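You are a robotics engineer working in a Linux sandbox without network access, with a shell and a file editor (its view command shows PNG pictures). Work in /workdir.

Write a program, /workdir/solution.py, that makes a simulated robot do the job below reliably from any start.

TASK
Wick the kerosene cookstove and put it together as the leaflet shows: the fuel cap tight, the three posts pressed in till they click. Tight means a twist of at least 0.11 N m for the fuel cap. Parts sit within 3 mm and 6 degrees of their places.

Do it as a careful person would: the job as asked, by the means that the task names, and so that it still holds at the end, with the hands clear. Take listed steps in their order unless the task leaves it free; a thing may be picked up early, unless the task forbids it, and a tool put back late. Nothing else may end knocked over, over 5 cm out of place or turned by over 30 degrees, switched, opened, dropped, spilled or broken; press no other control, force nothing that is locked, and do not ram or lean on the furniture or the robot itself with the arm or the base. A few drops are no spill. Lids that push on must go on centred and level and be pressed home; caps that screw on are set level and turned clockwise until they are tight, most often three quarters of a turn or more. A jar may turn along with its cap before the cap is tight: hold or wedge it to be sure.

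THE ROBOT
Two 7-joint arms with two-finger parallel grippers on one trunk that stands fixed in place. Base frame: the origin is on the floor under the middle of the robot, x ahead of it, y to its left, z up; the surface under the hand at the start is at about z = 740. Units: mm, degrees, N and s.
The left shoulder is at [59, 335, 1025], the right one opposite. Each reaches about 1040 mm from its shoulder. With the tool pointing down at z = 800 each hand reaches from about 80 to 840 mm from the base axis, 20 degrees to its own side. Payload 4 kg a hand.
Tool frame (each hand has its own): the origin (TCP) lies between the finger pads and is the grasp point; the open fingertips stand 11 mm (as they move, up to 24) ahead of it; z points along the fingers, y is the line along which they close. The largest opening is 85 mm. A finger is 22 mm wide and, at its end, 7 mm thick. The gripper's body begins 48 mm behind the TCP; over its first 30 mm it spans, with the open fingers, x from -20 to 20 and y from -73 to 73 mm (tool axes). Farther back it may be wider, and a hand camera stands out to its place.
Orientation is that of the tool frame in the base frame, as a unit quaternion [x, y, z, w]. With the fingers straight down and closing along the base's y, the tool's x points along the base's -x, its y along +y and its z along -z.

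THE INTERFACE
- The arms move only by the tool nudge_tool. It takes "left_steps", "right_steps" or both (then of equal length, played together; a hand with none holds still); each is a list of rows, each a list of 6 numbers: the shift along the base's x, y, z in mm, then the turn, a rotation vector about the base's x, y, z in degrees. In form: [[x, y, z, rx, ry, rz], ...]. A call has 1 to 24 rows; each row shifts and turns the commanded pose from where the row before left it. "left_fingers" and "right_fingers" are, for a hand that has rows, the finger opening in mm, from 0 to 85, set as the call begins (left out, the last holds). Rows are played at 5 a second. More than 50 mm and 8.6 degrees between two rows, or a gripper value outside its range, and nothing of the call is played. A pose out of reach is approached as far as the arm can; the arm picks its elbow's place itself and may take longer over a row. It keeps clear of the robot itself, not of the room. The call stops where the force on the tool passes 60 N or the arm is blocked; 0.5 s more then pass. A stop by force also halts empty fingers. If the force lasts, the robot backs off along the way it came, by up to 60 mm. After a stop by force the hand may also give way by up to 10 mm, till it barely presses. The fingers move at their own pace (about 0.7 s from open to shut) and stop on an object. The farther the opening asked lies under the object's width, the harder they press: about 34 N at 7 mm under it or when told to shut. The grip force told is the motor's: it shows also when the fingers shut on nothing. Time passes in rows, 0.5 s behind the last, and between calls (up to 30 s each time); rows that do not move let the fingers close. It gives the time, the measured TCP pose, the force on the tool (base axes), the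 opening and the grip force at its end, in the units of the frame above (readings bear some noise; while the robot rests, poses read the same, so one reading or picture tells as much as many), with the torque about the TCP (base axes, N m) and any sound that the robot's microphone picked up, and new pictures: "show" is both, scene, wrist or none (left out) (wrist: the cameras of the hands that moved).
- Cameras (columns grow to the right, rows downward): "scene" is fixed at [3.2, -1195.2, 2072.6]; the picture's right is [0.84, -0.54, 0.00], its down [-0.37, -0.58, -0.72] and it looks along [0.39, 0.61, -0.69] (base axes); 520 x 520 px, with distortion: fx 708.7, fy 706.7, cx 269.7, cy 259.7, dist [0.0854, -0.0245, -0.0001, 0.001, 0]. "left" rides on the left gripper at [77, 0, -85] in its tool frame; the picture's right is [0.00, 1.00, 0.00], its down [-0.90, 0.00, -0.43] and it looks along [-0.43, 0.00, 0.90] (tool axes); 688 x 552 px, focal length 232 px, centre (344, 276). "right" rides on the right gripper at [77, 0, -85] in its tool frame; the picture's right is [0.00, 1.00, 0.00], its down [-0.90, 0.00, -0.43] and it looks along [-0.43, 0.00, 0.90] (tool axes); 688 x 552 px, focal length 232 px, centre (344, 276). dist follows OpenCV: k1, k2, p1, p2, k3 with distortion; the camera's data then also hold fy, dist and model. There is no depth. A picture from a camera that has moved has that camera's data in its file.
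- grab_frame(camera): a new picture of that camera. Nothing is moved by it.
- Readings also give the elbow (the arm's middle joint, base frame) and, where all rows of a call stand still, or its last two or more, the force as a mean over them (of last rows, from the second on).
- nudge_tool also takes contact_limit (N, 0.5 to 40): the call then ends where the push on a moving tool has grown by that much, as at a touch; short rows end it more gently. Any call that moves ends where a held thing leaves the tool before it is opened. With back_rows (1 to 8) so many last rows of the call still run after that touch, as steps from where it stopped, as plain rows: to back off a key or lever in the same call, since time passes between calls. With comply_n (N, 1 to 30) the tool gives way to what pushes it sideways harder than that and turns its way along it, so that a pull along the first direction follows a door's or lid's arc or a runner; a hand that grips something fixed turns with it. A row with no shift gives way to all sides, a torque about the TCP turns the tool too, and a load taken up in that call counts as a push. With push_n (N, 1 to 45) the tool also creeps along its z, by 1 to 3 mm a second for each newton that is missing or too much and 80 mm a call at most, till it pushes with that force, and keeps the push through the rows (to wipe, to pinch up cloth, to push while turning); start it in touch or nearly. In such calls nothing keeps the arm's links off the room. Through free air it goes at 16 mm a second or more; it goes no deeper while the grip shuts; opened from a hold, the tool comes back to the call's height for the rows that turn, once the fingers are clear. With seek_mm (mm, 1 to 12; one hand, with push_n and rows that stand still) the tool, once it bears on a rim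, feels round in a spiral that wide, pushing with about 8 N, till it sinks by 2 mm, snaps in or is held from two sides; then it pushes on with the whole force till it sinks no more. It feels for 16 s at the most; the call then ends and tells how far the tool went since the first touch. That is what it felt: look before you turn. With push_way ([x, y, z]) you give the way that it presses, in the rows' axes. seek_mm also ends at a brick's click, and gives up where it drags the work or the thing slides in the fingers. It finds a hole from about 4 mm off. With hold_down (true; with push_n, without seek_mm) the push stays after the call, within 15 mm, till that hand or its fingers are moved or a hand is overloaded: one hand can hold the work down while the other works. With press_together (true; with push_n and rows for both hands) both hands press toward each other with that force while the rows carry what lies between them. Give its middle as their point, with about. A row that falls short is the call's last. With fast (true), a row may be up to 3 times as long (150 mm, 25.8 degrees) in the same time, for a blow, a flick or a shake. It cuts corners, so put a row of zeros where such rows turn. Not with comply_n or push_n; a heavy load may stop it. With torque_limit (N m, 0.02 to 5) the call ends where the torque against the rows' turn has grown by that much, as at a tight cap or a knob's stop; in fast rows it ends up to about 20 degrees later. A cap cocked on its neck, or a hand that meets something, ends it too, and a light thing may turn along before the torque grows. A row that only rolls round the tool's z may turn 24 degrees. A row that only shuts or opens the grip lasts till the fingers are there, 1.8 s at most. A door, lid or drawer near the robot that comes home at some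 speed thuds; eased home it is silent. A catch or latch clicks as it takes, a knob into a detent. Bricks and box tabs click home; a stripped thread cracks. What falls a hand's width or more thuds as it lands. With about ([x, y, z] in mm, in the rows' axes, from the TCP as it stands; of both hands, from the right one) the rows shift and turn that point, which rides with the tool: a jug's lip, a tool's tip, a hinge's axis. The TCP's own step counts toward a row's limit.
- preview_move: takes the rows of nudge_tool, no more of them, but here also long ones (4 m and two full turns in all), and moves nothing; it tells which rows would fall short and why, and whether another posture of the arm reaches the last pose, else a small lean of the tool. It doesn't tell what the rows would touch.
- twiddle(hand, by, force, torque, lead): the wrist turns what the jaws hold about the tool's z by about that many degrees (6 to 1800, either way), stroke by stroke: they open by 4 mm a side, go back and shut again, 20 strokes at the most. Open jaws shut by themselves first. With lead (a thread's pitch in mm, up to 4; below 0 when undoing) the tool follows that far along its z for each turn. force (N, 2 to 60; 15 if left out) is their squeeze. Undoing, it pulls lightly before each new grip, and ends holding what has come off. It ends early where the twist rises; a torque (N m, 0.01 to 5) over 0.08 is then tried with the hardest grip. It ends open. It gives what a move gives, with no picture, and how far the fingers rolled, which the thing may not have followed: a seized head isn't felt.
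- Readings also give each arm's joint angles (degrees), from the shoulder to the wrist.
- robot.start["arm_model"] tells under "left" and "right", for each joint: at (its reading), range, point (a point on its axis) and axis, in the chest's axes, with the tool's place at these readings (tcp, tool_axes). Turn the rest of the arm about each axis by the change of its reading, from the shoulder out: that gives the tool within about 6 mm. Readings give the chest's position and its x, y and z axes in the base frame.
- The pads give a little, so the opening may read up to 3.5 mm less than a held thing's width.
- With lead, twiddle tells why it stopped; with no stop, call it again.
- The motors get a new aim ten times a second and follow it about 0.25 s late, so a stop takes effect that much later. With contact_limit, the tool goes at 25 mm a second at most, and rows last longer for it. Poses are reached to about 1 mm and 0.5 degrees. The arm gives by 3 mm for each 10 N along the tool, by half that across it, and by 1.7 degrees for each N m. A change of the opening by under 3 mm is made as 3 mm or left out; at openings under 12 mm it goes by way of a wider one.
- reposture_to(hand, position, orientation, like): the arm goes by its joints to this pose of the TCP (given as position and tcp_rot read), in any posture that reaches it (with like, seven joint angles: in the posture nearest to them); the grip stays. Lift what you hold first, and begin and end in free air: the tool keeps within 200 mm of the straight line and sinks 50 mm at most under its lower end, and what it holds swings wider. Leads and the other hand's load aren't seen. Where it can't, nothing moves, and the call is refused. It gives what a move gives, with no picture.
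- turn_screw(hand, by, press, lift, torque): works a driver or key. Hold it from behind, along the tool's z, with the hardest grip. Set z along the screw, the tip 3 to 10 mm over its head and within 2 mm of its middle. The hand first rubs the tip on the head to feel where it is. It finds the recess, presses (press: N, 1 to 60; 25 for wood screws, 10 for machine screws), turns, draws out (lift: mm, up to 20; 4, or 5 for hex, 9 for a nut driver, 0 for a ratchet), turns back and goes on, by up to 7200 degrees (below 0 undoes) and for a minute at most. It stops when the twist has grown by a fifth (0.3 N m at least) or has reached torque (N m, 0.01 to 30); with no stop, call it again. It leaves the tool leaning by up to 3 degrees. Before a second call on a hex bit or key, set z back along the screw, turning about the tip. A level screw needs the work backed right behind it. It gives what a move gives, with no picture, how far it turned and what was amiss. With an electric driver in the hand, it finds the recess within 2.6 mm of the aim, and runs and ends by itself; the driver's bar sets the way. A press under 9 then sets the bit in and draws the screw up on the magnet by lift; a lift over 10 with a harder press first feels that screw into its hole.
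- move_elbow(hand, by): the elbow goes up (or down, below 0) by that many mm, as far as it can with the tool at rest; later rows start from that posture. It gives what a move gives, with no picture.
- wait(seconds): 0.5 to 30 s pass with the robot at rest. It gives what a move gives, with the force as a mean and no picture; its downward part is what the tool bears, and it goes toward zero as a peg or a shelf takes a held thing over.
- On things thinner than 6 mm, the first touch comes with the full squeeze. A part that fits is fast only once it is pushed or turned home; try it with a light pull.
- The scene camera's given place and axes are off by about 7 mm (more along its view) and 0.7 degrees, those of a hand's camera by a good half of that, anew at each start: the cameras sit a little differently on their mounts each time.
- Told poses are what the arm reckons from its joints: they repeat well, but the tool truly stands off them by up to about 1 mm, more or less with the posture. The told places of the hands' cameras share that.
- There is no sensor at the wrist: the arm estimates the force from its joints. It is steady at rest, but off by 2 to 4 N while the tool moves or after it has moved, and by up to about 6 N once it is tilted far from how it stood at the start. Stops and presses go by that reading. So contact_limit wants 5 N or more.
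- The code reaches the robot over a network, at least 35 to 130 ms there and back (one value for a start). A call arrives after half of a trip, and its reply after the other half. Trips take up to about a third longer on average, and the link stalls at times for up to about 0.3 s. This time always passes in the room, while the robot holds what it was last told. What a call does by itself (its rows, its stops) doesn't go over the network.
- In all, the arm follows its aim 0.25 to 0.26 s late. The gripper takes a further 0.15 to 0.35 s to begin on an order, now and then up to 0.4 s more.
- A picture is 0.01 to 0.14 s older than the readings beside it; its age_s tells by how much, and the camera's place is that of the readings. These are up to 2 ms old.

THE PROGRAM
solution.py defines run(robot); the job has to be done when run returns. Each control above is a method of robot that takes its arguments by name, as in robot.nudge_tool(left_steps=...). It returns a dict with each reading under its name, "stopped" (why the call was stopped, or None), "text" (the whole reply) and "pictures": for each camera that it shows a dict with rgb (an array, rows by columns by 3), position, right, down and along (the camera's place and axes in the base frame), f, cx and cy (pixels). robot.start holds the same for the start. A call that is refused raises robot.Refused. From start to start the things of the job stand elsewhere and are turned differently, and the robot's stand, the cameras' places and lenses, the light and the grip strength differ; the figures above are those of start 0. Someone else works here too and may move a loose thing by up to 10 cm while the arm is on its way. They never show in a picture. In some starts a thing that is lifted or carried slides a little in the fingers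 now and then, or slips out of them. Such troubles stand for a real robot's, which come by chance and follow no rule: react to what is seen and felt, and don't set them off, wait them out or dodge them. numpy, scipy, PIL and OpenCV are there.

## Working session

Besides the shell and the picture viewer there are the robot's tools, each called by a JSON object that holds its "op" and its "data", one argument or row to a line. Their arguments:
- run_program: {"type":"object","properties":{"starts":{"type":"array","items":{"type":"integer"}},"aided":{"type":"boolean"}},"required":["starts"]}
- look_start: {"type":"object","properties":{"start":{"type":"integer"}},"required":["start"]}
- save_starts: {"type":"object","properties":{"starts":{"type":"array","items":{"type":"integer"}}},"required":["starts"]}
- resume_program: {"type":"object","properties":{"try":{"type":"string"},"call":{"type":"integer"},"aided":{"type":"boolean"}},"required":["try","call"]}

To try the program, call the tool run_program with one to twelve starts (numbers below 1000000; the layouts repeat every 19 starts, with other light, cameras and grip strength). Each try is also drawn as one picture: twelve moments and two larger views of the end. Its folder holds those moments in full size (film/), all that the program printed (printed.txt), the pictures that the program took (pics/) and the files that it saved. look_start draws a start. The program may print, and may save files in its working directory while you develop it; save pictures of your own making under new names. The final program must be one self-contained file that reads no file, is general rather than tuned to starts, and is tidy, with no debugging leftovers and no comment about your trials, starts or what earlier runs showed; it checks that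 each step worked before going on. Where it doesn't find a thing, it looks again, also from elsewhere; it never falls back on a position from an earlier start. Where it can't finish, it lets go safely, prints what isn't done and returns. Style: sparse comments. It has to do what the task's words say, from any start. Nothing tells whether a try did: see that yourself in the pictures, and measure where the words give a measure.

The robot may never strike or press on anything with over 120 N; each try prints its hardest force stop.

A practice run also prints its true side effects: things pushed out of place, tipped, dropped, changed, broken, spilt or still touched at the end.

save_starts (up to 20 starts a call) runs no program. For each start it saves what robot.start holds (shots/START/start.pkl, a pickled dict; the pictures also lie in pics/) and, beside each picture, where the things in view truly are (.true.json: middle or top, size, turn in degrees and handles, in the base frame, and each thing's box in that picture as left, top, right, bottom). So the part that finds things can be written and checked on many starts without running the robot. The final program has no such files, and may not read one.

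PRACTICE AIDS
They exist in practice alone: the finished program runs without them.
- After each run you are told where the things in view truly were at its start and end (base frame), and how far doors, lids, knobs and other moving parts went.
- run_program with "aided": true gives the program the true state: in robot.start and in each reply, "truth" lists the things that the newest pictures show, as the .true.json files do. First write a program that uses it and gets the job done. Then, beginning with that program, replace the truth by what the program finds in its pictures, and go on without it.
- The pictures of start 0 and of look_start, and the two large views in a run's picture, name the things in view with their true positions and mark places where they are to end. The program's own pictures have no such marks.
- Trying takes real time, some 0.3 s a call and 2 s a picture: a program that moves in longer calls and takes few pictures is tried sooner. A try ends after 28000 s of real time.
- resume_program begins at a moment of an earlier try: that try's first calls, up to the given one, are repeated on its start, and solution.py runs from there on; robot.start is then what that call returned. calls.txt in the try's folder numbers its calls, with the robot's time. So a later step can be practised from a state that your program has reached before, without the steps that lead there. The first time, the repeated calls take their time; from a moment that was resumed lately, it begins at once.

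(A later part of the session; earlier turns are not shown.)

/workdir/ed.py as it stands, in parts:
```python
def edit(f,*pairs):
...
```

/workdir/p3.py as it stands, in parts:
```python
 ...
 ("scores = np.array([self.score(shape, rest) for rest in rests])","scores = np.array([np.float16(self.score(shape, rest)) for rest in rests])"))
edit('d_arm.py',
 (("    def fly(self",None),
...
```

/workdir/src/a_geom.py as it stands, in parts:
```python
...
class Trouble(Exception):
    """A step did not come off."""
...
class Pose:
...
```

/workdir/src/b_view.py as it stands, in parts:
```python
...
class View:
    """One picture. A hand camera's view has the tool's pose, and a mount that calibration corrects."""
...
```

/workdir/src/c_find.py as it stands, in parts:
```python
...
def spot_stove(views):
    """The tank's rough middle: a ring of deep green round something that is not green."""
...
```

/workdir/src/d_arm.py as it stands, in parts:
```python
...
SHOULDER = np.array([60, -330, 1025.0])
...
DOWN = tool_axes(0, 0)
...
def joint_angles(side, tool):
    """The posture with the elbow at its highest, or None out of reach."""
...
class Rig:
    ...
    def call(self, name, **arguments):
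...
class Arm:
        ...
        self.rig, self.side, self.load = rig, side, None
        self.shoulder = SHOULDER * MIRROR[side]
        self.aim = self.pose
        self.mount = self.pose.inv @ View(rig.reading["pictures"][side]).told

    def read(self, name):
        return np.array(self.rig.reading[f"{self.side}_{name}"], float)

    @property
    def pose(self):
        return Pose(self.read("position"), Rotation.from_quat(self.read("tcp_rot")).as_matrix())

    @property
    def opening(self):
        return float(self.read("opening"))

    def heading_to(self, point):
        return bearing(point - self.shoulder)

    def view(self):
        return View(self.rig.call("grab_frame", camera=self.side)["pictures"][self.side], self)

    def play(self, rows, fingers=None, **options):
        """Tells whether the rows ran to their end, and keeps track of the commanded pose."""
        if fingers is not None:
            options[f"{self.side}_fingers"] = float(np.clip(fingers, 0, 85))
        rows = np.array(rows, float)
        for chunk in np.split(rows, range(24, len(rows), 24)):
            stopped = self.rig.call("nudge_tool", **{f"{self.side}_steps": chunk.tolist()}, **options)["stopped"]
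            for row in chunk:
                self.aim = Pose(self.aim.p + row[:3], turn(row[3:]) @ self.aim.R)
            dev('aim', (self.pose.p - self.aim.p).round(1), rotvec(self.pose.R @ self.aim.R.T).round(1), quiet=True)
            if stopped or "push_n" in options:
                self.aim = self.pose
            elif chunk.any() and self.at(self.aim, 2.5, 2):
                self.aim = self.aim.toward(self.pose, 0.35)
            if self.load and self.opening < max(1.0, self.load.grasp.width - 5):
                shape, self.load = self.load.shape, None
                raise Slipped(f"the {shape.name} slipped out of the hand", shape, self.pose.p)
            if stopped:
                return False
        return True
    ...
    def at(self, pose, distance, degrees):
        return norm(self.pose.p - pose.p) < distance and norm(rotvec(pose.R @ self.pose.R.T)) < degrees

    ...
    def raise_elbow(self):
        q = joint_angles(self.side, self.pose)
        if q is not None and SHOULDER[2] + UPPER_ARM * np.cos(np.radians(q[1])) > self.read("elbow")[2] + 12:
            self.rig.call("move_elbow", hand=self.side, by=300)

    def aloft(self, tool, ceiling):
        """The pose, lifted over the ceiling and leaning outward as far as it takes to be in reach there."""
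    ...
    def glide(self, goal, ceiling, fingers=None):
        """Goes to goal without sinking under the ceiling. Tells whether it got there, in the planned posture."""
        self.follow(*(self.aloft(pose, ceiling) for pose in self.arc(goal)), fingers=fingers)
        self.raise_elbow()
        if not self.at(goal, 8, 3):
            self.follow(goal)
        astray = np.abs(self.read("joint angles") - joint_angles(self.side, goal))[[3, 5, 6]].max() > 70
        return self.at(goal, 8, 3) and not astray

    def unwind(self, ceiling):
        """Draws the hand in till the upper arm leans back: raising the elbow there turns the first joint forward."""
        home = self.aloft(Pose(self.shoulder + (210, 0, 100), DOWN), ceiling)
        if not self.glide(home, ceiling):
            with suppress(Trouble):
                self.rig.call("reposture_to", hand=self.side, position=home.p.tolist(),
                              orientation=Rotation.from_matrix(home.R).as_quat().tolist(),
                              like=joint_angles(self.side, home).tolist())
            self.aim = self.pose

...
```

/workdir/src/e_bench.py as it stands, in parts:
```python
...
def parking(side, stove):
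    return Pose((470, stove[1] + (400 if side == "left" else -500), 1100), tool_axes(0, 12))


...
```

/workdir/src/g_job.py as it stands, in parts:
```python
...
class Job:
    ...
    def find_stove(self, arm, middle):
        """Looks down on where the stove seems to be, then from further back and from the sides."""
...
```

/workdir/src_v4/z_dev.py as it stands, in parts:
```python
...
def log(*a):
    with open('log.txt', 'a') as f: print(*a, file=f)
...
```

{"op": "run_program", "data": {
  "starts": [81,103,111],
  "aided": true
}}

```text
start 81: the program ran to its end; ended at 19 s after 7 calls; force stops 0; side effects: none; picture: runs/024_start81/film.png
truly, at the start (base frame, mm): cotton wick middle [595.0, 255.0, 781.0], turned -90.0 degrees; cotton wick middle [595.0, 303.0, 781.0], turned -90.0 degrees; cotton wick middle [595.0, 351.0, 781.0], turned -90.0 degrees; cotton wick middle [595.0, 399.0, 781.0], turned -90.0 degrees; cotton wick middle [547.0, 255.0, 781.0], turned -90.0 degrees; cotton wick middle [547.0, 303.0, 781.0], turned -90.0 degrees; cotton wick middle [547.0, 351.0, 781.0], turned -90.0 degrees; cotton wick middle [547.0, 399.0, 781.0], turned -90.0 degrees; narrow flame sleeve middle [461.0, -84.0, 767.0], turned -86.0 degrees; flame spreader middle [570.0, -319.0, 761.0], turned 137.0 degrees; wide flame sleeve middle [803.0, -283.0, 793.0], turned 159.0 degrees; burner casing middle [778.0, -105.0, 799.0], turned -90.0 degrees; pot ring middle [722.0, 361.0, 764.0], turned 89.0 degrees; fuel cap middle [683.0, -156.0, 761.0], turned 133.0 degrees; stove post middle [565.0, -70.0, 820.0], turned -90.0 degrees; stove post middle [565.0, -130.0, 820.0], turned -90.0 degrees
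truly, at the end (base frame, mm): cotton wick middle [595.0, 255.0, 781.0], turned -90.0 degrees; cotton wick middle [595.0, 303.0, 781.0], turned -90.0 degrees; cotton wick middle [595.0, 351.0, 781.0], turned -90.0 degrees; cotton wick middle [595.0, 399.0, 781.0], turned -90.0 degrees; cotton wick middle [547.0, 255.0, 781.0], turned -90.0 degrees; cotton wick middle [547.0, 303.0, 781.0], turned -90.0 degrees; cotton wick middle [547.0, 351.0, 781.0], turned -90.0 degrees; cotton wick middle [547.0, 399.0, 781.0], turned -90.0 degrees; narrow flame sleeve middle [461.0, -84.0, 767.0], turned -86.0 degrees; flame spreader middle [570.0, -319.0, 761.0], turned 137.0 degrees; wide flame sleeve middle [803.0, -283.0, 793.0], turned 159.0 degrees; burner casing middle [778.0, -105.0, 799.0], turned -90.0 degrees; pot ring middle [722.0, 361.0, 764.0], turned 89.0 degrees; fuel cap middle [683.0, -156.0, 761.0], turned 133.0 degrees; stove post middle [565.0, -70.0, 820.0], turned -90.0 degrees; stove post middle [565.0, -130.0, 820.0], turned -90.0 degrees
left [126 -32  92  94  32  85 143] [136 -17 122  94  14  77 164] [124 -11 147  88   1  73  24]
right [ 37  18  -7  88   2  75 135] [ 37  18  -7  88   2  75 135] [11  6 27 92 -6 71 16]

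start 103: the program ran to its end; ended at 17 s after 6 calls; force stops 0; side effects: none; picture: runs/024_start103/film.png
truly, at the start (base frame, mm): cotton wick middle [595.0, 255.0, 781.0], turned -90.0 degrees; cotton wick middle [595.0, 303.0, 781.0], turned -90.0 degrees; cotton wick middle [595.0, 351.0, 781.0], turned -90.0 degrees; cotton wick middle [595.0, 399.0, 781.0], turned -90.0 degrees; cotton wick middle [547.0, 255.0, 781.0], turned -90.0 degrees; cotton wick middle [547.0, 303.0, 781.0], turned -90.0 degrees; cotton wick middle [547.0, 351.0, 781.0], turned -90.0 degrees; cotton wick middle [547.0, 399.0, 781.0], turned -90.0 degrees; narrow flame sleeve middle [499.0, 177.0, 782.0], turned 23.0 degrees; flame spreader middle [543.0, -286.0, 764.0], turned -42.0 degrees; wide flame sleeve middle [799.0, -268.0, 793.0], turned 149.0 degrees; burner casing middle [778.0, -105.0, 799.0], turned -90.0 degrees; pot ring middle [735.0, 350.0, 764.0], turned -90.0 degrees; fuel cap middle [633.0, -211.0, 761.0], turned -25.0 degrees; stove post middle [565.0, -70.0, 820.0], turned -90.0 degrees; stove post middle [565.0, -130.0, 820.0], turned -90.0 degrees
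truly, at the end (base frame, mm): cotton wick middle [595.0, 255.0, 781.0], turned -90.0 degrees; cotton wick middle [595.0, 303.0, 781.0], turned -90.0 degrees; cotton wick middle [595.0, 351.0, 781.0], turned -90.0 degrees; cotton wick middle [595.0, 399.0, 781.0], turned -90.0 degrees; cotton wick middle [547.0, 255.0, 781.0], turned -90.0 degrees; cotton wick middle [547.0, 303.0, 781.0], turned -90.0 degrees; cotton wick middle [547.0, 351.0, 781.0], turned -90.0 degrees; cotton wick middle [547.0, 399.0, 781.0], turned -90.0 degrees; narrow flame sleeve middle [499.0, 177.0, 782.0], turned 23.0 degrees; flame spreader middle [543.0, -286.0, 764.0], turned -42.0 degrees; wide flame sleeve middle [799.0, -268.0, 793.0], turned 149.0 degrees; burner casing middle [778.0, -105.0, 799.0], turned -90.0 degrees; pot ring middle [735.0, 350.0, 764.0], turned -90.0 degrees; fuel cap middle [633.0, -211.0, 761.0], turned -25.0 degrees; stove post middle [565.0, -70.0, 820.0], turned -90.0 degrees; stove post middle [565.0, -130.0, 820.0], turned -90.0 degrees
left [124 -49  64  91  45 109 128] [114 -15 102  91  15  86 167] [ 21  14  62  88 -21  76  42]
right [ 40  17  -5  81   2  82 136] [ 40  17  -5  81   2  82 136] [13  6 28 92 -6 71 16]

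start 111: the program ran to its end; ended at 19 s after 7 calls; force stops 0; side effects: none; picture: runs/024_start111/film.png
truly, at the start (base frame, mm): cotton wick middle [545.0, 155.0, 781.0], turned -90.0 degrees; cotton wick middle [545.0, 203.0, 781.0], turned -90.0 degrees; cotton wick middle [545.0, 251.0, 781.0], turned -90.0 degrees; cotton wick middle [545.0, 299.0, 781.0], turned -90.0 degrees; cotton wick middle [497.0, 155.0, 781.0], turned -90.0 degrees; cotton wick middle [497.0, 203.0, 781.0], turned -90.0 degrees; cotton wick middle [497.0, 251.0, 781.0], turned -90.0 degrees; cotton wick middle [497.0, 299.0, 781.0], turned -90.0 degrees; narrow flame sleeve middle [506.0, -375.0, 787.0], turned 89.0 degrees; flame spreader middle [643.0, -320.0, 764.0], turned 96.0 degrees; wide flame sleeve middle [764.0, -337.0, 793.0], turned -18.0 degrees; burner casing middle [728.0, -205.0, 799.0], turned -90.0 degrees; pot ring middle [685.0, 250.0, 764.0], turned -90.0 degrees; fuel cap middle [608.0, -422.0, 755.0], turned 175.0 degrees; stove post middle [515.0, -170.0, 820.0], turned -90.0 degrees; stove post middle [515.0, -230.0, 820.0], turned -90.0 degrees
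truly, at the end (base frame, mm): cotton wick middle [545.0, 155.0, 781.0], turned -90.0 degrees; cotton wick middle [545.0, 203.0, 781.0], turned -90.0 degrees; cotton wick middle [545.0, 251.0, 781.0], turned -90.0 degrees; cotton wick middle [545.0, 299.0, 781.0], turned -90.0 degrees; cotton wick middle [497.0, 155.0, 781.0], turned -90.0 degrees; cotton wick middle [497.0, 203.0, 781.0], turned -90.0 degrees; cotton wick middle [497.0, 251.0, 781.0], turned -90.0 degrees; cotton wick middle [497.0, 299.0, 781.0], turned -90.0 degrees; narrow flame sleeve middle [506.0, -375.0, 787.0], turned 89.0 degrees; flame spreader middle [643.0, -320.0, 764.0], turned 96.0 degrees; wide flame sleeve middle [764.0, -337.0, 793.0], turned -18.0 degrees; burner casing middle [728.0, -205.0, 799.0], turned -90.0 degrees; pot ring middle [685.0, 250.0, 764.0], turned -90.0 degrees; fuel cap middle [608.0, -422.0, 755.0], turned 175.0 degrees; stove post middle [515.0, -170.0, 820.0], turned -90.0 degrees; stove post middle [515.0, -230.0, 820.0], turned -90.0 degrees
left [130 -30  92  84  31  94 145] [152 -13 142  83   8  86 170] [133  -6 142  93   2  71  10]
right [ 10  24 -31  82  12  78 138] [ 10  24 -31  82  12  78 138] [-20  10   9  86  -8  73  31]
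```

```bash
cd /workdir && for s in 81 103 111; do echo == $s; grep -v '^#-' runs/024_start$s/log.txt | cut -c1-330 | head -7; done; cat src/g_job.py
```

```text
== 81
1 move_ l 0 {'by': 300} t 1.9 (1.2) [448.2, 307.1, 1051.7] F [-0.7, 0.2, 0.3] T [0.01, -0.04, -0.01] o 85.2 q [136, -16, 122, 93, 14, 77, 163] ['left hand out of reach, approached as far as the arm can: row 1']
2 nudge l 24  t 7.3 (3.3) [282.6, 328.5, 1119.0] F [0.5, 0.3, -2.0] T [0.11, 0.21, -0.2] o 85.2 q [113, 22, 143, 105, -13, 93, 44] 
3 nudge l 2  t 8.2 (0.9) [269.1, 330.2, 1124.9] F [-0.6, -0.3, 0.0] T [0.23, 0.01, -0.04] o 85.2 q [109, 26, 145, 105, -14, 96, 37] 
4 move_ l 0 {'by': 300} t 10.5 (1.4) [268.8, 330.4, 1125.0] F [-0.6, -1.5, 1.2] T [0.14, -0.09, -0.14] o 85.2 q [153, 16, 167, 104, -3, 91, 14] ['left hand out of reach, approached as far as the arm can: row 1']
5 nudge l 7  t 12.5 (1.3) [469.4, 495.3, 1099.6] F [-1.1, 1.5, -1.3] T [0.05, 0.03, -0.1] o 85.2 q [124, -10, 146, 87, 1, 72, 23] 
6 nudge r 24  t 17.9 (3.5) [462.6, -377.1, 1095.1] F [1.8, -0.2, 0.5] T [0.09, 0.47, -0.03] o 85.2 q [13, 4, 23, 94, -3, 70, 24] 
7 nudge r 2  t 19.0 (1.0) [470.2, -406.3, 1100.6] F [-0.1, 1.2, 0.6] T [-0.15, 0.24, -0.07] o 85.2 q [11, 5, 26, 92, -5, 71, 16] 
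== 103
1 move_ l 0 {'by': 300} t 2.4 (1.5) [419.1, 346.5, 1103.2] F [0.6, -1.1, 0.0] T [0.13, 0.06, 0.05] o 85.1 q [113, -15, 101, 90, 15, 86, 167] ['left hand out of reach, approached as far as the arm can: row 1']
2 nudge l 24  t 7.9 (3.4) [282.0, 332.6, 1121.6] F [0.6, -0.7, 0.8] T [0.18, 0.02, 0.16] o 85.1 q [43, -17, 30, 104, 8, 90, 0] 
3 nudge l 2  t 8.9 (0.8) [271.2, 330.8, 1123.9] F [2.6, -0.5, -0.2] T [0.14, 0.16, 0.12] o 85.1 q [39, -17, 26, 104, 7, 91, -14] 
4 nudge l 7  t 11.0 (1.3) [470.2, 496.6, 1099.3] F [-0.3, -0.7, -1.2] T [-0.03, -0.08, 0.03] o 85.1 q [21, 14, 61, 88, -20, 76, 42] 
5 nudge r 24  t 16.4 (3.4) [464.0, -377.0, 1097.6] F [0.0, 0.9, 1.1] T [-0.26, 0.0, -0.05] o 85.1 q [15, 4, 25, 93, -3, 71, 24] 
6 nudge r 2  t 17.4 (0.8) [470.8, -405.0, 1099.7] F [-1.2, 1.1, 0.4] T [-0.36, -0.08, 0.19] o 85.1 q [12, 5, 28, 92, -6, 71, 16] 
== 111
1 move_ l 0 {'by': 300} t 2.5 (1.5) [454.9, 297.1, 1108.1] F [-0.1, 0.6, -0.1] T [-0.01, 0.02, -0.08] o 85.2 q [151, -12, 141, 83, 7, 86, 170] ['left hand out of reach, approached as far as the arm can: row 1']
2 nudge l 24  t 7.9 (3.4) [284.6, 328.6, 1124.1] F [0.1, -0.2, -1.8] T [0.16, 0.02, 0.04] o 85.2 q [122, 19, 147, 103, -10, 92, 39] 
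3 nudge l 2  t 8.9 (0.9) [269.9, 330.8, 1125.5] F [-1.4, -1.9, -1.9] T [0.29, -0.16, -0.01] o 85.2 q [119, 22, 148, 105, -11, 94, 30] 
4 move_ l 0 {'by': 300} t 10.8 (1.2) [270.4, 330.7, 1125.6] F [-1.8, -2.6, -2.9] T [0.47, -0.32, 0.05] o 85.2 q [152, 16, 166, 104, -3, 91, 14] ['left hand out of reach, approached as far as the arm can: row 1']
5 nudge l 6  t 12.5 (1.1) [471.0, 391.0, 1099.5] F [-1.0, -0.1, -1.5] T [-0.2, -0.18, -0.09] o 85.2 q [132, -6, 142, 92, 1, 71, 9] 
6 nudge r 24  t 17.9 (3.4) [468.8, -478.1, 1095.1] F [0.0, -0.5, -0.6] T [0.04, 0.19, -0.05] o 85.2 q [-17, 9, 6, 88, -5, 72, 39] 
7 nudge r 2  t 19.0 (1.0) [470.2, -510.1, 1099.8] F [-0.3, -0.4, 0.3] T [0.06, 0.11, -0.13] o 85.2 q [-20, 10, 9, 86, -7, 73, 30] 


# ---------------------------------------------------------------- the job

# A seat's place on the stove, how deep its part goes in, and how far short of that it may come to bear.
Seat = namedtuple("Seat", "shape place depth slack")
STEPS = ([Seat(CAP, NECK - UP * 5, 6, 3.5)]
         + [Seat(WICK, (*TUBES[k, :2], TANK_TOP), 35, 15) for k in (0, 7, 1, 6, 2, 5, 3, 4)]
         + [Seat(NARROW, UP * PLATE_TOP, 28, 3.2), Seat(SPREADER, UP * (PLATE_TOP + 63), 8, 3.5),
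            Seat(WIDE, UP * PLATE_TOP, 75, 3.2), Seat(CASING, UP * PLATE_TOP, 82, 3.2)]
         + [Seat(POST, (*socket[:2], TANK_TOP), 18, 12) for socket in SOCKETS]
         + [Seat(RING, UP * (TANK_TOP + POST_SHOULDER), 12, 5)])
SEARCH_ORDER = (CASING, RING, WIDE, NARROW, SPREADER, CAP, WICK, POST)
NEAR_HOPS = [np.zeros(3), *polar(2, [0, 180, 60, 240, 120, 300])]
FAR_HOPS = list(polar(4, [0, 180, 45, 225, 90, 270, 135, 315]))
# How far a part may slide along and turn about the tool's axes in the fingers.
PLAY = {CAP: (1.5, 0.3, 2, 0, 0, 0), SPREADER: (1.5, 0.3, 2, 0, 0, 0), NARROW: (3, 0.7, 3, 0, 3, 0),
        **dict.fromkeys((WIDE, CASING, RING), (3, 0.7, 3, 3, 3, 0))}
TOUCH, FIRST_PUSH = 7.0, 24.0


def is_tight(torques, idle, twist=0.28):
    """Asks for well over the 0.11 N m of the task, since torques are only estimated from the joints."""
    return sum(torque - idle > twist for torque in torques[-5:]) >= 3


class Job:
    def __init__(self, robot):
        self.rig = Rig(robot)
        self.arms = tuple(self.rig.arms.values())
        self.bench, self.last_seen, self.failed, self.stove_checked = None, {}, [], False
        self.stoves = {}  # the stove's pose as each arm reckons it

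    def planner(self, thing):
        return Planner(self.bench, self.arms, thing, self.failed)

    # -------- getting about

    def travel(self, arm, goal, fingers=None):
        """Goes straight up, over everything, and straight down to goal."""
        if goal is not self.bench.parking[arm.side]:
            self.park(*(other for other in self.arms if other is not arm))
        riding, ceiling = riding_points(arm.opening, arm.load), self.bench.ceiling()

        def clear(tool):
            if not arm.load:
                return tool
            return raised(tool, riding, self.bench.ceiling(tool(arm.load.pose.p), arm.load.shape.radius + ELBOW_ROOM))

        start = clear(arm.pose)
        if not arm.at(arm.aloft(start, ceiling), 3, 2):
            arm.follow(start, arm.aloft(start, ceiling))
        arm.fly(clear(goal), ceiling, fingers)
        if not arm.at(goal, 1, 0.5):
            arm.follow(clear(goal), goal)

    def park(self, *arms):
        for arm in arms:
            if not arm.at(self.bench.parking[arm.side], 15, 8):
                self.travel(arm, self.bench.parking[arm.side])

    # -------- looking

    def find_stove(self, arm, middle):
        """Looks down on where the stove seems to be, then from further back and from the sides."""
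        for shift in ((0, 0, 0), (-120, 0, 0), (-80, 150, 0), (-80, -150, 0)):
            burner = Pose(middle + shift + UP * PLATE_TOP, tool_axes(arm.heading_to(middle), 25))
            arm.fly(back(burner, 230), 0)
            views = [arm.view()]
            found = fit_stove(spot_stove(views)[0], views)
            if found.support > 0.25:
                return Pose((*found.pose.p[:2], BOARD_Z), found.pose.R)
        raise Hopeless("the stove is not to be seen")

    def survey(self):
        """Finds the stove, calibrates both hand cameras on it and finds the parts."""
        pictures = self.rig.reading["pictures"]
        middle, _ = spot_stove([View(pictures["scene"])] + [View(pictures[arm.side], arm) for arm in self.arms])
        for arm in self.arms:
            arm.raise_elbow()
        self.arms[1].fly(parking("right", middle), 0)
        stove, views = self.find_stove(self.arms[0], middle), []
        for arm in self.arms:
            burner, close = Pose(stove.p + UP * PLATE_TOP, tool_axes(arm.heading_to(stove.p), 25)), []
            for distance, roll in ((230, 0), (230, 80), (115, 80), (115, -80), (115, 0)):
                arm.fly(back(burner, distance) @ spin(roll), 0)
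                close.append(arm.view())
            self.stoves[arm] = stove = calibrate(arm, stove, close)
            dev('cal', arm.side, fmt(stove), np.round([support(STOVE, stove, [v])[0] for v in close], 2))
            arm.follow(arm.pose + UP * 100)
            views += close[:1] + self.sweep(arm, self.survey_spots(arm))
            arm.fly(parking(arm.side, stove.p), 0)
        self.bench = Bench(stove, views)
        edges = EdgeMap(views, stove.p[:2] + (-330, -600), stove.p[:2] + (300, 560))
        for shape in SEARCH_ORDER:
            self.bench.search(shape, edges)
        for shape in SEARCH_ORDER:
            self.look_for(shape)

    def survey_spots(self, arm):
        spots = np.array([(-30, -200, 0), (-30, -400, 0), (-200, -400, 0), (-200, -200, 0)])
        return self.stoves[arm].p + spots * MIRROR[arm.side]

    def sweep(self, arm, spots, height=1050):
        views = []
        for x, y, _ in spots:
            arm.fly(Pose((x, y, height), tool_axes(0, np.interp(x, (450, 650), (12, 22)))), 0, 85)
            views.append(arm.view())
        return views

    def look_for(self, shape):
        """Searches for missing parts of the shape round where one was last seen, then everywhere."""
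        stove = self.bench.stove.pose.p
        rounds = [self.last_seen.get(shape, stove) + (-30, 0, 0) + polar(75, [45, 135, 225, 315])]
        rounds += [self.survey_spots(arm) for arm in self.arms]
        rounds += [stove + polar(150, [80, 180, 280]) + (-100, 0, 0)]
        rounds += [stove + polar(90, [0, 120, 240]) + (90, y, 0) for y in (-420, 330)]
        for spots in rounds:
            if not self.bench.missing(shape):
                return
            spots = np.clip(spots, (400, stove[1] - 520, 0), (stove[0] + 110, stove[1] + 420, 0))
            middle = spots.mean(0)
            arm = self.arms[int(middle[1] < stove[1])]
            self.travel(arm, Pose((*spots[0, :2], 1020), tool_axes(0, 22)), 85)
            self.bench.search(shape, EdgeMap(self.sweep(arm, spots, 1020), middle[:2] - 260, middle[:2] + 260))

    def look_again(self, thing, view):
        """Refines the thing's pose from close by; forgets a thing that is not where it was."""
        shape = STANDS[thing.shape] if self.bench.in_holder(thing) else thing.shape
        view.screens = self.bench.screens(thing.middle, but=thing)
        found = refit(shape, thing.pose, [view] + ([] if is_level(thing.pose) and shape is not POST else thing.views))
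        share = support(shape, found.pose, [view])[0]
        dev('again', shape.name, f'{share:.2f}', (found.pose.p - thing.pose.p).round(1), versus(thing.shape, found.pose))
        if shape is thing.shape:
            there = share > 0.3 and colour_fits(shape, found.pose, [view])
        else:
            there = is_filled(HOLDERS[thing.shape], thing.pose, [view])
        if not there:
            self.bench.forget(thing)
            raise Trouble(f"the {thing.shape.name} is not where it was")
        # A standing post mirrors its surroundings, so that one view places it worse than several did.
        if shape is not STANDS[POST]:
            thing.pose = found.pose

    def check_load(self, arm, view):
        """Measures how the part lies in the fingers. Rods hang straight, and the camera sees them end on."""
        shape, pose, _ = arm.load
        tool = arm.pose
        dev('load', shape.name, 'nominal', versus(shape, tool @ pose))
        if shape in PLAY:
            view.screens = self.bench.screens(tool(pose.p))
            found = fit_shaken(shape, tool @ pose, view, PLAY[shape], tool.R, tool(UP * (tip_reach(arm.opening) - 6)))
            dev('  fit', f'{found.support:.2f}/{found.count}', versus(shape, found.pose))
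            if found.support > 0.42:
                arm.load = arm.load._replace(pose=tool.inv @ found.pose)

    def check_stove(self, arm, view):
        """Makes sure that the stove under the held part stands where it stood; else finds it anew."""
        stove = self.stoves[arm]
        view.screens = self.bench.screens(stove.p) + [(arm.load.shape, arm.pose @ arm.load.pose)]
        found = fit(STOVE, stove, [view], (2, 2, 0, 0, 0, 0), (4, 3, 2, 1.5))
        dev('stove', f'{found.support:.2f}/{found.count}', (found.pose.p - stove.p).round(1))
        checked, self.stove_checked = self.stove_checked, False
        hidden = found.count < 25 or angle(view.camera.p - stove(UP * PLATE_TOP), UP) > 55
        if checked or hidden or found.support > 0.3 and norm(found.pose.p - stove.p) < 2.5:
            return
        self.let_go()
        self.travel(arm, Pose(stove.p + (-70, 0, 280), tool_axes(arm.heading_to(stove.p), 25)), 85)
        view = arm.view()
        rough = Pose(spot_stove([view])[0], stove.R)
        view.screens = [(thing.shape, rough @ stove.inv @ thing.pose) for thing in self.bench.things if thing.fitted]
        found = best_fit(STOVE, [rough @ spin(a) for a in range(-45, 46, 15)], [view], (9, 9, 0, 0, 0, 9))
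        if found.support < 0.25:
            raise Hopeless("the stove is no longer to be seen")
        if norm(found.pose(NECK) - stove(NECK)) > 2:
            change = found.pose @ stove.inv
            self.stoves = {other: change @ pose for other, pose in self.stoves.items()}
            for thing in self.bench.things:
                if thing.fitted or thing is self.bench.stove:
                    thing.pose = change @ thing.pose
        self.stove_checked = True
        raise Trouble("the stove did not show at its place")

    def sits(self, thing, view):
        """Whether the picture shows the part in its seat."""
        view.screens = self.bench.screens(thing.middle, but=thing)
        if thing.shape is WICK:
            return is_plugged(thing.pose(UP * (TUBES[0, 2] - TANK_TOP)), [view])
        found = fit(thing.shape, thing.pose, [view], (2, 2, 2, 2, 2, 0), (4, 3, 2, 1.5))
        off = found.pose(thing.shape.middle) - thing.middle
        dev('seated', f'{found.support:.2f}/{found.count}', off.round(1), round(found.pose.tilt, 1), versus(thing.shape, thing.pose))
        off, tilt = norm(off * (1, 1, 0.6)), found.pose.tilt
        return off < 3 and tilt < 4 and found.support > 0.29 + 0.02 * (off + tilt)

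    def check_seat(self, arm, thing):
        """Looks at a part that was let go, if need be twice. One that sits askew is loose again."""
        if self.sits(thing, arm.view()):
            return
        arm.follow(arm.aloft(back(arm.pose + UP * 20, 35), 0))
        view = arm.view()
        if self.sits(thing, view):
            return
        found = fit_shaken(thing.shape, thing.pose + UP * 4, view, (5, 5, 5, 7, 7, 0), np.eye(3), thing.middle)
        self.last_seen[thing.shape] = thing.middle
        thing.pose, thing.fitted = found.pose, False
        if thing.shape is WICK or found.support < 0.42:
            self.bench.things.remove(thing)
        raise Trouble(f"the {thing.shape.name} does not sit in its place")

    # -------- handling

    def pick(self, thing, move):
        arm, grasp = move.arm, move.grasp
        hold = thing.pose.inv @ move.pick @ grasp.pose
        self.last_seen[thing.shape] = thing.middle
        self.travel(arm, back(thing.pose @ hold), grasp.opening)
        self.look_again(thing, arm.view())
        tool = thing.pose @ hold
        arm.follow(back(tool, LOOK_BACK - 8))
        if arm.follow(tool, stride=4, contact_limit=TOUCH) or arm.at(tool, 2.5, 2):
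            arm.settle(tool)
            arm.grip(0)
        if arm.opening < 1 or abs(arm.opening - grasp.width) > 3:
            self.bench.forget(thing)
            self.withdraw(arm, grasp.opening)
            raise Trouble(f"the fingers missed the {thing.shape.name}")
        self.bench.things.remove(thing)
        arm.load = Load(thing.shape, grasp.pose.inv, grasp)

    def withdraw(self, arm, opening):
        arm.load = None
        arm.grip(opening)
        arm.follow(arm.aim + UP * 25, stride=10)
        arm.follow(arm.aim + UP * 40)

    def lower(self, arm, pose, seat):
        """Brings the held part down to pose; where it bears on a rim, it hops round till it goes in."""
        tool, height = pose @ arm.load.pose.inv, seat.depth + 4
        ahead = spin(bearing(cross(tool.R[:, 1], UP)))
        # A part that bears a little high wherever it hops has sunk in the fingers.
        for hop, sunk in [(hop, 0) for hop in NEAR_HOPS] + [(hop, 5) for hop in NEAR_HOPS + FAR_HOPS]:
            goal = tool + ahead(hop)
            if arm.follow(goal + UP * height, stride=3, contact_limit=TOUCH):
                arm.settle(goal + UP * height)
                if height < 40 or arm.follow(goal + UP * 12, stride=3.5, contact_limit=TOUCH):
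                    arm.follow(goal - UP * 3, stride=2, contact_limit=TOUCH)
            height = arm.pose.p[2] - tool.p[2]
            dev('lower', seat.shape.name, hop.round(1), (arm.pose.p - tool.p).round(1))
            if height < min(seat.slack + sunk, max(seat.depth - 3, seat.slack + 1)):
                return
            height += 4
            arm.follow(arm.pose + UP * 5)
        raise Trouble(f"the {seat.shape.name} does not go in")

    def push_straight(self, arm, tool, force):
        """Pushes down till it clicks or the force is reached. The arm yields aslant, so each step steers it back."""
        for _ in range(14):
            if "snap" in self.rig.sounds or arm.read("ft_force")[2] > force or arm.pose.p[2] < tool.p[2] - 6:
                break
            if not arm.play([(*(tool.p - arm.pose.p)[:2], -3.5, *rotvec(tool.R @ arm.pose.R.T))]):
                break
        arm.follow(arm.pose)
        return "snap" in self.rig.sounds

    def press_post(self, arm, pose):
        """Presses the held post home; one that asks for more than the grip's friction, by its shoulder."""
        grasp = arm.load.grasp
        if self.push_straight(arm, pose @ grasp.pose, FIRST_PUSH):
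            return
        arm.load = None
        for shift in (0, 1, -1):
            tool = pose @ on_shoulder(grasp).pose @ Pose(Y * shift)
            arm.grip(released(grasp))
            arm.follow(tool + UP * 4)
            arm.grip(8)
            arm.follow(tool, stride=2)
            arm.grip(0)
            if self.push_straight(arm, tool, 40):
                return
        self.withdraw(arm, grasp.opening)
        self.bench.things.append(Thing(POST, pose))
        raise Hopeless("a post does not click")

    def screw_cap(self, cap):
        """Turns the cap in short strokes, which keep the fingers off the burner plate, till it bears the twist."""
        def tool(arm, roll):
            return self.stoves[arm] @ Pose(NECK + UP * (tip_reach(30) - 4), tool_axes(roll, 0))

        arm = min(self.arms, key=lambda arm: strain(arm.side, back(tool(arm, 0))))

        def torque():
            return arm.read("ft_torque")[2]

        def regrip():
            arm.grip(37)
            arm.follow(tool(arm, 40))
            arm.settle(tool(arm, 40))
            idle.append(torque())
            arm.grip(0)
            if abs(arm.opening - 30) > 3:
                self.withdraw(arm, 37)
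                self.bench.things.remove(cap)
                raise Trouble("the fuel cap is not on its neck")

        self.travel(arm, back(tool(arm, 0), 30), 42)
        arm.follow(tool(arm, 0), stride=4, contact_limit=TOUCH)
        idle, tight = [], False
        for _ in range(24):
            regrip()
            if arm.play([(0, 0, -0.2, 0, 0, -13.3)] * 6, torque_limit=0.42) and torque() < np.median(idle) + 0.27:
                idle.append(torque())
                continue
            # A stop by torque turns the cap back a little, so the last bit goes in measured steps.
            regrip()
            torques = []
            while len(torques) < 26 and not is_tight(torques, np.median(idle)):
                arm.play([(0, 0, 0, 0, 0, -3), np.zeros(6), np.zeros(6)])
                torques.append(torque())
            arm.play([np.zeros(6)] * 5, 37)
            tight = is_tight(torques, np.median(idle)) and is_tight(torques, torque(), 0.2)
            dev('twists', len(idle), round(np.median(idle), 2), np.round(torques[-8:], 2), torque(), tight)
            if tight:
                break
        self.withdraw(arm, 37)
        home = self.stoves[arm] @ Pose(NECK - UP * 12)
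        found = fit(CAP, home, [arm.view()], (0.5, 0.5, 4, 0, 0, 0), (4, 3, 2, 1.5))
        dev('cap', f'{found.support:.2f}', (found.pose.p - home.p).round(1), versus(CAP, found.pose))
        cap.pose = home
        if not tight or found.support > 0.35 and found.pose.p[2] > home.p[2] + 3.3:
            raise Hopeless("the fuel cap does not screw down tight")

    def carry(self, arm, pose, seat):
        self.travel(arm, (pose + UP * (seat.depth + 18)) @ arm.load.grasp.pose)
        view = arm.view()
        self.check_load(arm, view)
        self.check_stove(arm, view)
        self.rig.sounds = ""
        self.lower(arm, pose, seat)

    def install(self, thing, move, seat):
        arm, shape = move.arm, thing.shape
        self.pick(thing, move)
        pose = self.stoves[arm] @ self.bench.stove.pose.inv @ move.put
        try:
            self.carry(arm, pose, seat)
        except Slipped:
            # What slips out right over its seat has most likely fallen into it.
            if norm((arm.pose.p - pose(move.grasp.pose.p))[:2]) > 25:
                raise
            if shape is POST:
                self.bench.things.append(Thing(POST, pose))
                raise
        if shape is POST:
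            self.press_post(arm, pose)
        self.withdraw(arm, released(move.grasp))
        fitted = Thing(shape, pose, fitted=True)
        self.bench.things.append(fitted)
        if shape is not POST:
            self.check_seat(arm, fitted)
        if shape is CAP:
            self.screw_cap(fitted)

    def rests_for(self, thing):
        """Where the thing may be stood: a rod in a holder, anything else on a free spot."""
        if thing.shape in HOLDERS:
            return [holder.pose for holder in self.bench.empty_holders(thing.shape)]
        return [Pose(spot) for spot in self.bench.free_spots(thing)]

    def shift(self, thing, move):
        self.pick(thing, move)
        self.put_down(move.arm, move.put)

    def put_down(self, arm, pose):
        shape, _, grasp = arm.load
        depth = HOLDERS[shape].height if shape in HOLDERS else 0
        self.travel(arm, pose @ grasp.pose + UP * (depth + 25))
        self.check_load(arm, arm.view())
        self.lower(arm, pose, Seat(shape, None, depth + 4, 12))
        self.last_seen[shape] = pose.p
        if round(pose.tilt) in RESTS.get(STANDS.get(shape), ()) + RESTS[shape]:
            self.bench.things.append(Thing(shape, pose))
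        self.withdraw(arm, grasp.opening)

    def detour(self, thing, target):
        """The thing to shift first and its move: this one to a better pose, or a neighbour out of the way."""
        def better_pose():
            planner = self.planner(thing)
            rests = self.rests_for(thing)
            move = planner.move(rests)
            if move or thing.pose.tilt < 60 or thing.shape is RING:
                return move
            if thing.shape is SPREADER:
                return planner.tipping()
            return planner.laying(rests[:3] if thing.shape is POST else [target])

        move = better_pose()
        if move:
            return thing, move
        loose = [other for other in self.bench.things if other.shape in GRASPS and other.shape not in HOLDERS
                 and not other.fitted and other is not thing]
        for other in sorted(loose, key=lambda other: norm(other.middle - thing.middle))[:3]:
            self.bench.things.remove(other)
            helps = better_pose()
            self.bench.things.append(other)
            move = helps and self.planner(other).move(self.rests_for(other))
            if move:
                return other, move
        self.bench.forget(thing)
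        raise Trouble(f"the {thing.shape.name} is out of reach")

    def do(self, seat):
        """Gets one part into its seat."""
        shape = lost = seat.shape
        for _ in range(12):
            move, target = None, self.bench.stove.pose @ Pose(seat.place)
            try:
                self.let_go()
                for kind in dict.fromkeys((lost, shape)):
                    self.look_for(kind)
                if not self.bench.all(shape):
                    raise Hopeless(f"the {shape.name} is not to be found")
                thing = min(self.bench.all(shape),
                            key=lambda thing: (thing.pose.tilt > 5, thing.pose.p[0] + norm(thing.pose.p - target.p)))
                move = self.planner(thing).move([target])
                dev('plan', shape.name, move and (move.arm.side, round(float(move.cost), 1), round(180 - move.grasp.pose.tilt)))
                if move:
                    return self.install(thing, move, seat)
                thing, move = self.detour(thing, target)
                dev('detour', thing.shape.name, move.arm.side, round(float(move.cost), 1), fmt(move.put))
                self.shift(thing, move)
            except Trouble as trouble:
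                print(f"{trouble}; trying again")
                self.failed += [move] if move else []
                if isinstance(trouble, Slipped):
                    lost, self.last_seen[trouble.shape] = trouble.shape, trouble.place
        raise Hopeless(f"the {shape.name} is not in its place")

    def let_go(self):
        """Sets down whatever a hand still holds: neatly if it can, else just as it is held."""
        for arm in (arm for arm in self.arms if arm.load):
            thing = Thing(arm.load.shape, arm.pose @ arm.load.pose)
            put = self.planner(thing).putting(arm, self.rests_for(thing))
            with suppress(Trouble):
                if put:
                    self.put_down(arm, put)
            if arm.load:
                spot, opening = self.bench.free_spots(thing)[0], arm.load.grasp.opening
                tool = arm.pose + (spot - thing.middle) * (1, 1, 0)
                tool = raised(tool - UP * 1000, riding_points(arm.opening, arm.load), spot[2])
                self.travel(arm, tool + UP * 25)
                arm.follow(tool, stride=3, contact_limit=TOUCH)
                self.last_seen[thing.shape] = spot
                self.withdraw(arm, opening)
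```

```bash
cd /workdir && python - <<'E'
import glob,re,numpy as np
for d in sorted(glob.glob('runs/021_*'))+sorted(glob.glob('runs/020_*')):
    try: L=open(d+'/log.txt').read()
    except: continue
    q=np.array([eval(m) for m in re.findall(r' q (\[[-\d, ]+\])',L)])
    print(d,'q1',q[:,0].min(),q[:,0].max(),'q2',q[:,1].min(),q[:,1].max(),'q3',q[:,2].min(),q[:,2].max(),'q7',q[:,6].min(),q[:,6].max(),'repos',L.count('repos'))
E
```

```text
runs/021_start76 q1 -44 80 q2 4 58 q3 -33 35 q7 -89 153 repos 0
runs/021_start77 q1 -36 69 q2 5 65 q3 -73 35 q7 -92 80 repos 0
runs/021_start78 q1 -47 71 q2 5 67 q3 -40 57 q7 -145 169 repos 0
runs/021_start79 q1 -56 77 q2 0 68 q3 -46 48 q7 -134 164 repos 0
runs/021_start80 q1 -38 59 q2 0 57 q3 -44 40 q7 -102 164 repos 0
runs/021_start81 q1 0 175 q2 -80 54 q3 -13 165 q7 -118 163 repos 0
runs/021_start82 q1 -19 56 q2 0 32 q3 -36 42 q7 -66 162 repos 0
runs/021_start83 q1 -35 61 q2 0 57 q3 -39 27 q7 -94 150 repos 0
runs/021_start84 q1 -27 51 q2 5 61 q3 -35 42 q7 -163 117 repos 0
runs/021_start85 q1 -39 50 q2 0 56 q3 -46 24 q7 -77 85 repos 0
runs/021_start86 q1 -48 65 q2 4 59 q3 -41 56 q7 -86 157 repos 0
runs/021_start87 q1 -46 75 q2 4 70 q3 -45 24 q7 -96 159 repos 0
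runs/020_start57 q1 -50 68 q2 0 60 q3 -56 50 q7 -112 117 repos 0
runs/020_start59 q1 -48 73 q2 4 74 q3 -55 52 q7 -139 125 repos 1
runs/020_start61 q1 -42 78 q2 0 67 q3 -40 62 q7 -106 104 repos 0
runs/020_start66 q1 -55 75 q2 0 72 q3 -50 54 q7 -123 96 repos 1
runs/020_start68 q1 -50 77 q2 4 73 q3 -44 57 q7 -115 152 repos 0
runs/020_start73 q1 -46 65 q2 0 73 q3 -46 41 q7 -136 105 repos 1
```

```bash
cd /workdir && python - <<'E'
from ed import edit
edit('d_arm.py',(('    def unwind(self, ceiling):','        if not self.at(goal, 8, 3):\n            raise Trouble(f"the {self.side} arm'),'''    @property
    def is_backward(self):
        """An arm that is turned back to front would run into its first joint's end."""
        q = self.read("joint angles")
        return abs(q[0]) > (70 if q[1] < 0 else 110)

    def unwind(self, ceiling):
        """Swings the elbow out and draws the hand in: raising the elbow there turns the first joint forward."""
        drop = self.read("elbow")[2] - SHOULDER[2] - 330
        if self.is_backward and drop > 10:
            self.rig.call("move_elbow", hand=self.side, by=-float(drop))
        home = self.aloft(Pose(self.shoulder + (210, 0, 100), DOWN), ceiling)
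        if not self.glide(home, ceiling):
            with suppress(Trouble):
                self.rig.call("reposture_to", hand=self.side, position=home.p.tolist(),
                              orientation=Rotation.from_matrix(home.R).as_quat().tolist(),
                              like=joint_angles(self.side, home).tolist())
            self.aim = self.pose

    def fly(self, goal, ceiling, fingers=None):
        """Goes to the pose over goal."""
        goal = self.aloft(goal, ceiling)
        if self.is_backward or not self.glide(goal, ceiling, fingers):
            self.unwind(ceiling)
            self.glide(goal, ceiling, fingers)
'''))
edit('g_job.py',('''        for arm in self.arms:
            arm.raise_elbow()
        self.arms[1].fly''','''        self.arms[1].fly'''))
E
cat > x_unw.py <<'E'


def run(robot):
    job = Job(robot); pictures = job.rig.reading["pictures"]
    middle, _ = spot_stove([View(pictures["scene"])] + [View(pictures[arm.side], arm) for arm in job.arms])
    job.arms[1].fly(parking("right", middle), 0)
    job.find_stove(job.arms[0], middle)
    print([arm.read('joint angles').round().astype(int) for arm in job.arms])
E
./build.sh x_unw.py
```

```text
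1678 solution.py
```

{"op": "run_program", "data": {
  "starts": [81,103,111,119],
  "aided": true
}}

```text
start 81: the program ran to its end; ended at 17 s after 7 calls; force stops 0; side effects: none; picture: runs/025_start81/film.png
truly, at the start (base frame, mm): cotton wick middle [595.0, 255.0, 781.0], turned -90.0 degrees; cotton wick middle [595.0, 303.0, 781.0], turned -90.0 degrees; cotton wick middle [595.0, 351.0, 781.0], turned -90.0 degrees; cotton wick middle [595.0, 399.0, 781.0], turned -90.0 degrees; cotton wick middle [547.0, 255.0, 781.0], turned -90.0 degrees; cotton wick middle [547.0, 303.0, 781.0], turned -90.0 degrees; cotton wick middle [547.0, 351.0, 781.0], turned -90.0 degrees; cotton wick middle [547.0, 399.0, 781.0], turned -90.0 degrees; narrow flame sleeve middle [461.0, -84.0, 767.0], turned -86.0 degrees; flame spreader middle [570.0, -319.0, 761.0], turned 137.0 degrees; wide flame sleeve middle [803.0, -283.0, 793.0], turned 159.0 degrees; burner casing middle [778.0, -105.0, 799.0], turned -90.0 degrees; pot ring middle [722.0, 361.0, 764.0], turned 89.0 degrees; fuel cap middle [683.0, -156.0, 761.0], turned 133.0 degrees; stove post middle [565.0, -70.0, 820.0], turned -90.0 degrees; stove post middle [565.0, -130.0, 820.0], turned -90.0 degrees
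truly, at the end (base frame, mm): cotton wick middle [595.0, 255.0, 781.0], turned -90.0 degrees; cotton wick middle [595.0, 303.0, 781.0], turned -90.0 degrees; cotton wick middle [595.0, 351.0, 781.0], turned -90.0 degrees; cotton wick middle [595.0, 399.0, 781.0], turned -90.0 degrees; cotton wick middle [547.0, 255.0, 781.0], turned -90.0 degrees; cotton wick middle [547.0, 303.0, 781.0], turned -90.0 degrees; cotton wick middle [547.0, 351.0, 781.0], turned -90.0 degrees; cotton wick middle [547.0, 399.0, 781.0], turned -90.0 degrees; narrow flame sleeve middle [461.0, -84.0, 767.0], turned -86.0 degrees; flame spreader middle [570.0, -319.0, 761.0], turned 137.0 degrees; wide flame sleeve middle [803.0, -283.0, 793.0], turned 159.0 degrees; burner casing middle [778.0, -105.0, 799.0], turned -90.0 degrees; pot ring middle [722.0, 361.0, 764.0], turned 89.0 degrees; fuel cap middle [683.0, -156.0, 761.0], turned 133.0 degrees; stove post middle [565.0, -70.0, 820.0], turned -90.0 degrees; stove post middle [565.0, -130.0, 820.0], turned -90.0 degrees
[array([ 48,  19,  36,  91, -18,  49,  15]), array([11,  6, 27, 92, -6, 71, 16])]

start 103: the program ran to its end; ended at 15 s after 6 calls; force stops 0; side effects: none; picture: runs/025_start103/film.png
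truly, at the start (base frame, mm): cotton wick middle [595.0, 255.0, 781.0], turned -90.0 degrees; cotton wick middle [595.0, 303.0, 781.0], turned -90.0 degrees; cotton wick middle [595.0, 351.0, 781.0], turned -90.0 degrees; cotton wick middle [595.0, 399.0, 781.0], turned -90.0 degrees; cotton wick middle [547.0, 255.0, 781.0], turned -90.0 degrees; cotton wick middle [547.0, 303.0, 781.0], turned -90.0 degrees; cotton wick middle [547.0, 351.0, 781.0], turned -90.0 degrees; cotton wick middle [547.0, 399.0, 781.0], turned -90.0 degrees; narrow flame sleeve middle [499.0, 177.0, 782.0], turned 23.0 degrees; flame spreader middle [543.0, -286.0, 764.0], turned -42.0 degrees; wide flame sleeve middle [799.0, -268.0, 793.0], turned 149.0 degrees; burner casing middle [778.0, -105.0, 799.0], turned -90.0 degrees; pot ring middle [735.0, 350.0, 764.0], turned -90.0 degrees; fuel cap middle [633.0, -211.0, 761.0], turned -25.0 degrees; stove post middle [565.0, -70.0, 820.0], turned -90.0 degrees; stove post middle [565.0, -130.0, 820.0], turned -90.0 degrees
truly, at the end (base frame, mm): cotton wick middle [595.0, 255.0, 781.0], turned -90.0 degrees; cotton wick middle [595.0, 303.0, 781.0], turned -90.0 degrees; cotton wick middle [595.0, 351.0, 781.0], turned -90.0 degrees; cotton wick middle [595.0, 399.0, 781.0], turned -90.0 degrees; cotton wick middle [547.0, 255.0, 781.0], turned -90.0 degrees; cotton wick middle [547.0, 303.0, 781.0], turned -90.0 degrees; cotton wick middle [547.0, 351.0, 781.0], turned -90.0 degrees; cotton wick middle [547.0, 399.0, 781.0], turned -90.0 degrees; narrow flame sleeve middle [499.0, 177.0, 782.0], turned 23.0 degrees; flame spreader middle [543.0, -286.0, 764.0], turned -42.0 degrees; wide flame sleeve middle [799.0, -268.0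, 793.0], turned 149.0 degrees; burner casing middle [778.0, -105.0, 799.0], turned -90.0 degrees; pot ring middle [735.0, 350.0, 764.0], turned -90.0 degrees; fuel cap middle [633.0, -211.0, 761.0], turned -25.0 degrees; stove post middle [565.0, -70.0, 820.0], turned -90.0 degrees; stove post middle [565.0, -130.0, 820.0], turned -90.0 degrees
[array([ 48,  20,  38,  91, -20,  50,  16]), array([13,  6, 28, 93, -6, 71, 17])]

start 111: the program ran to its end; ended at 17 s after 7 calls; force stops 0; side effects: none; picture: runs/025_start111/film.png
truly, at the start (base frame, mm): cotton wick middle [545.0, 155.0, 781.0], turned -90.0 degrees; cotton wick middle [545.0, 203.0, 781.0], turned -90.0 degrees; cotton wick middle [545.0, 251.0, 781.0], turned -90.0 degrees; cotton wick middle [545.0, 299.0, 781.0], turned -90.0 degrees; cotton wick middle [497.0, 155.0, 781.0], turned -90.0 degrees; cotton wick middle [497.0, 203.0, 781.0], turned -90.0 degrees; cotton wick middle [497.0, 251.0, 781.0], turned -90.0 degrees; cotton wick middle [497.0, 299.0, 781.0], turned -90.0 degrees; narrow flame sleeve middle [506.0, -375.0, 787.0], turned 89.0 degrees; flame spreader middle [643.0, -320.0, 764.0], turned 96.0 degrees; wide flame sleeve middle [764.0, -337.0, 793.0], turned -18.0 degrees; burner casing middle [728.0, -205.0, 799.0], turned -90.0 degrees; pot ring middle [685.0, 250.0, 764.0], turned -90.0 degrees; fuel cap middle [608.0, -422.0, 755.0], turned 175.0 degrees; stove post middle [515.0, -170.0, 820.0], turned -90.0 degrees; stove post middle [515.0, -230.0, 820.0], turned -90.0 degrees
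truly, at the end (base frame, mm): cotton wick middle [545.0, 155.0, 781.0], turned -90.0 degrees; cotton wick middle [545.0, 299.0, 781.0], turned -90.0 degrees; cotton wick middle [497.0, 155.0, 781.0], turned -90.0 degrees; cotton wick middle [497.0, 203.0, 781.0], turned -90.0 degrees; narrow flame sleeve middle [506.0, -375.0, 787.0], turned 89.0 degrees; flame spreader middle [643.0, -320.0, 764.0], turned 96.0 degrees; wide flame sleeve middle [764.0, -337.0, 793.0], turned -18.0 degrees; burner casing middle [728.0, -205.0, 799.0], turned -90.0 degrees; pot ring middle [685.0, 250.0, 764.0], turned -90.0 degrees; fuel cap middle [608.0, -422.0, 755.0], turned 175.0 degrees; stove post middle [515.0, -170.0, 820.0], turned -90.0 degrees; stove post middle [515.0, -230.0, 820.0], turned -90.0 degrees; stove post middle [515.0, -290.0, 820.0], turned -90.0 degrees; kerosene stove tank middle [625.0, -10.0, 801.0], turned -90.0 degrees; wick parts board middle [630.0, -10.0, 757.0], turned -90.0 degrees; kerosene stove leaflet middle [894.0, -10.0, 873.0], turned -90.0 degrees
[array([ 55,  19,  33,  90, -16,  49,  13]), array([-20,  10,   9,  86,  -8,  73,  31])]

start 119: the program ran to its end; ended at 16 s after 6 calls; force stops 0; side effects: none; picture: runs/025_start119/film.png
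truly, at the start (base frame, mm): cotton wick middle [595.0, 255.0, 781.0], turned -90.0 degrees; cotton wick middle [595.0, 303.0, 781.0], turned -90.0 degrees; cotton wick middle [595.0, 351.0, 781.0], turned -90.0 degrees; cotton wick middle [595.0, 399.0, 781.0], turned -90.0 degrees; cotton wick middle [547.0, 255.0, 781.0], turned -90.0 degrees; cotton wick middle [547.0, 303.0, 781.0], turned -90.0 degrees; cotton wick middle [547.0, 351.0, 781.0], turned -90.0 degrees; cotton wick middle [547.0, 399.0, 781.0], turned -90.0 degrees; narrow flame sleeve middle [461.0, -84.0, 767.0], turned -86.0 degrees; flame spreader middle [570.0, -319.0, 761.0], turned 137.0 degrees; wide flame sleeve middle [803.0, -283.0, 793.0], turned 159.0 degrees; burner casing middle [778.0, -105.0, 799.0], turned -90.0 degrees; pot ring middle [722.0, 361.0, 764.0], turned 89.0 degrees; fuel cap middle [683.0, -156.0, 761.0], turned 133.0 degrees; stove post middle [565.0, -70.0, 820.0], turned -90.0 degrees; stove post middle [565.0, -130.0, 820.0], turned -90.0 degrees
truly, at the end (base frame, mm): cotton wick middle [595.0, 255.0, 781.0], turned -90.0 degrees; cotton wick middle [595.0, 303.0, 781.0], turned -90.0 degrees; cotton wick middle [595.0, 351.0, 781.0], turned -90.0 degrees; cotton wick middle [595.0, 399.0, 781.0], turned -90.0 degrees; cotton wick middle [547.0, 255.0, 781.0], turned -90.0 degrees; narrow flame sleeve middle [461.0, -84.0, 767.0], turned -86.0 degrees; flame spreader middle [570.0, -319.0, 761.0], turned 137.0 degrees; wide flame sleeve middle [803.0, -283.0, 793.0], turned 159.0 degrees; burner casing middle [778.0, -105.0, 799.0], turned -90.0 degrees; pot ring middle [722.0, 361.0, 764.0], turned 89.0 degrees; fuel cap middle [683.0, -156.0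, 761.0], turned 133.0 degrees; stove post middle [565.0, -70.0, 820.0], turned -90.0 degrees; stove post middle [565.0, -130.0, 820.0], turned -90.0 degrees; stove post middle [565.0, -190.0, 820.0], turned -90.0 degrees; kerosene stove tank middle [675.0, 90.0, 801.0], turned -90.0 degrees; wick parts board middle [680.0, 90.0, 757.0], turned -90.0 degrees
[array([ 48,  20,  37,  90, -19,  50,  15]), array([-12,   6,   3,  92,  -4,  71,  15])]
```

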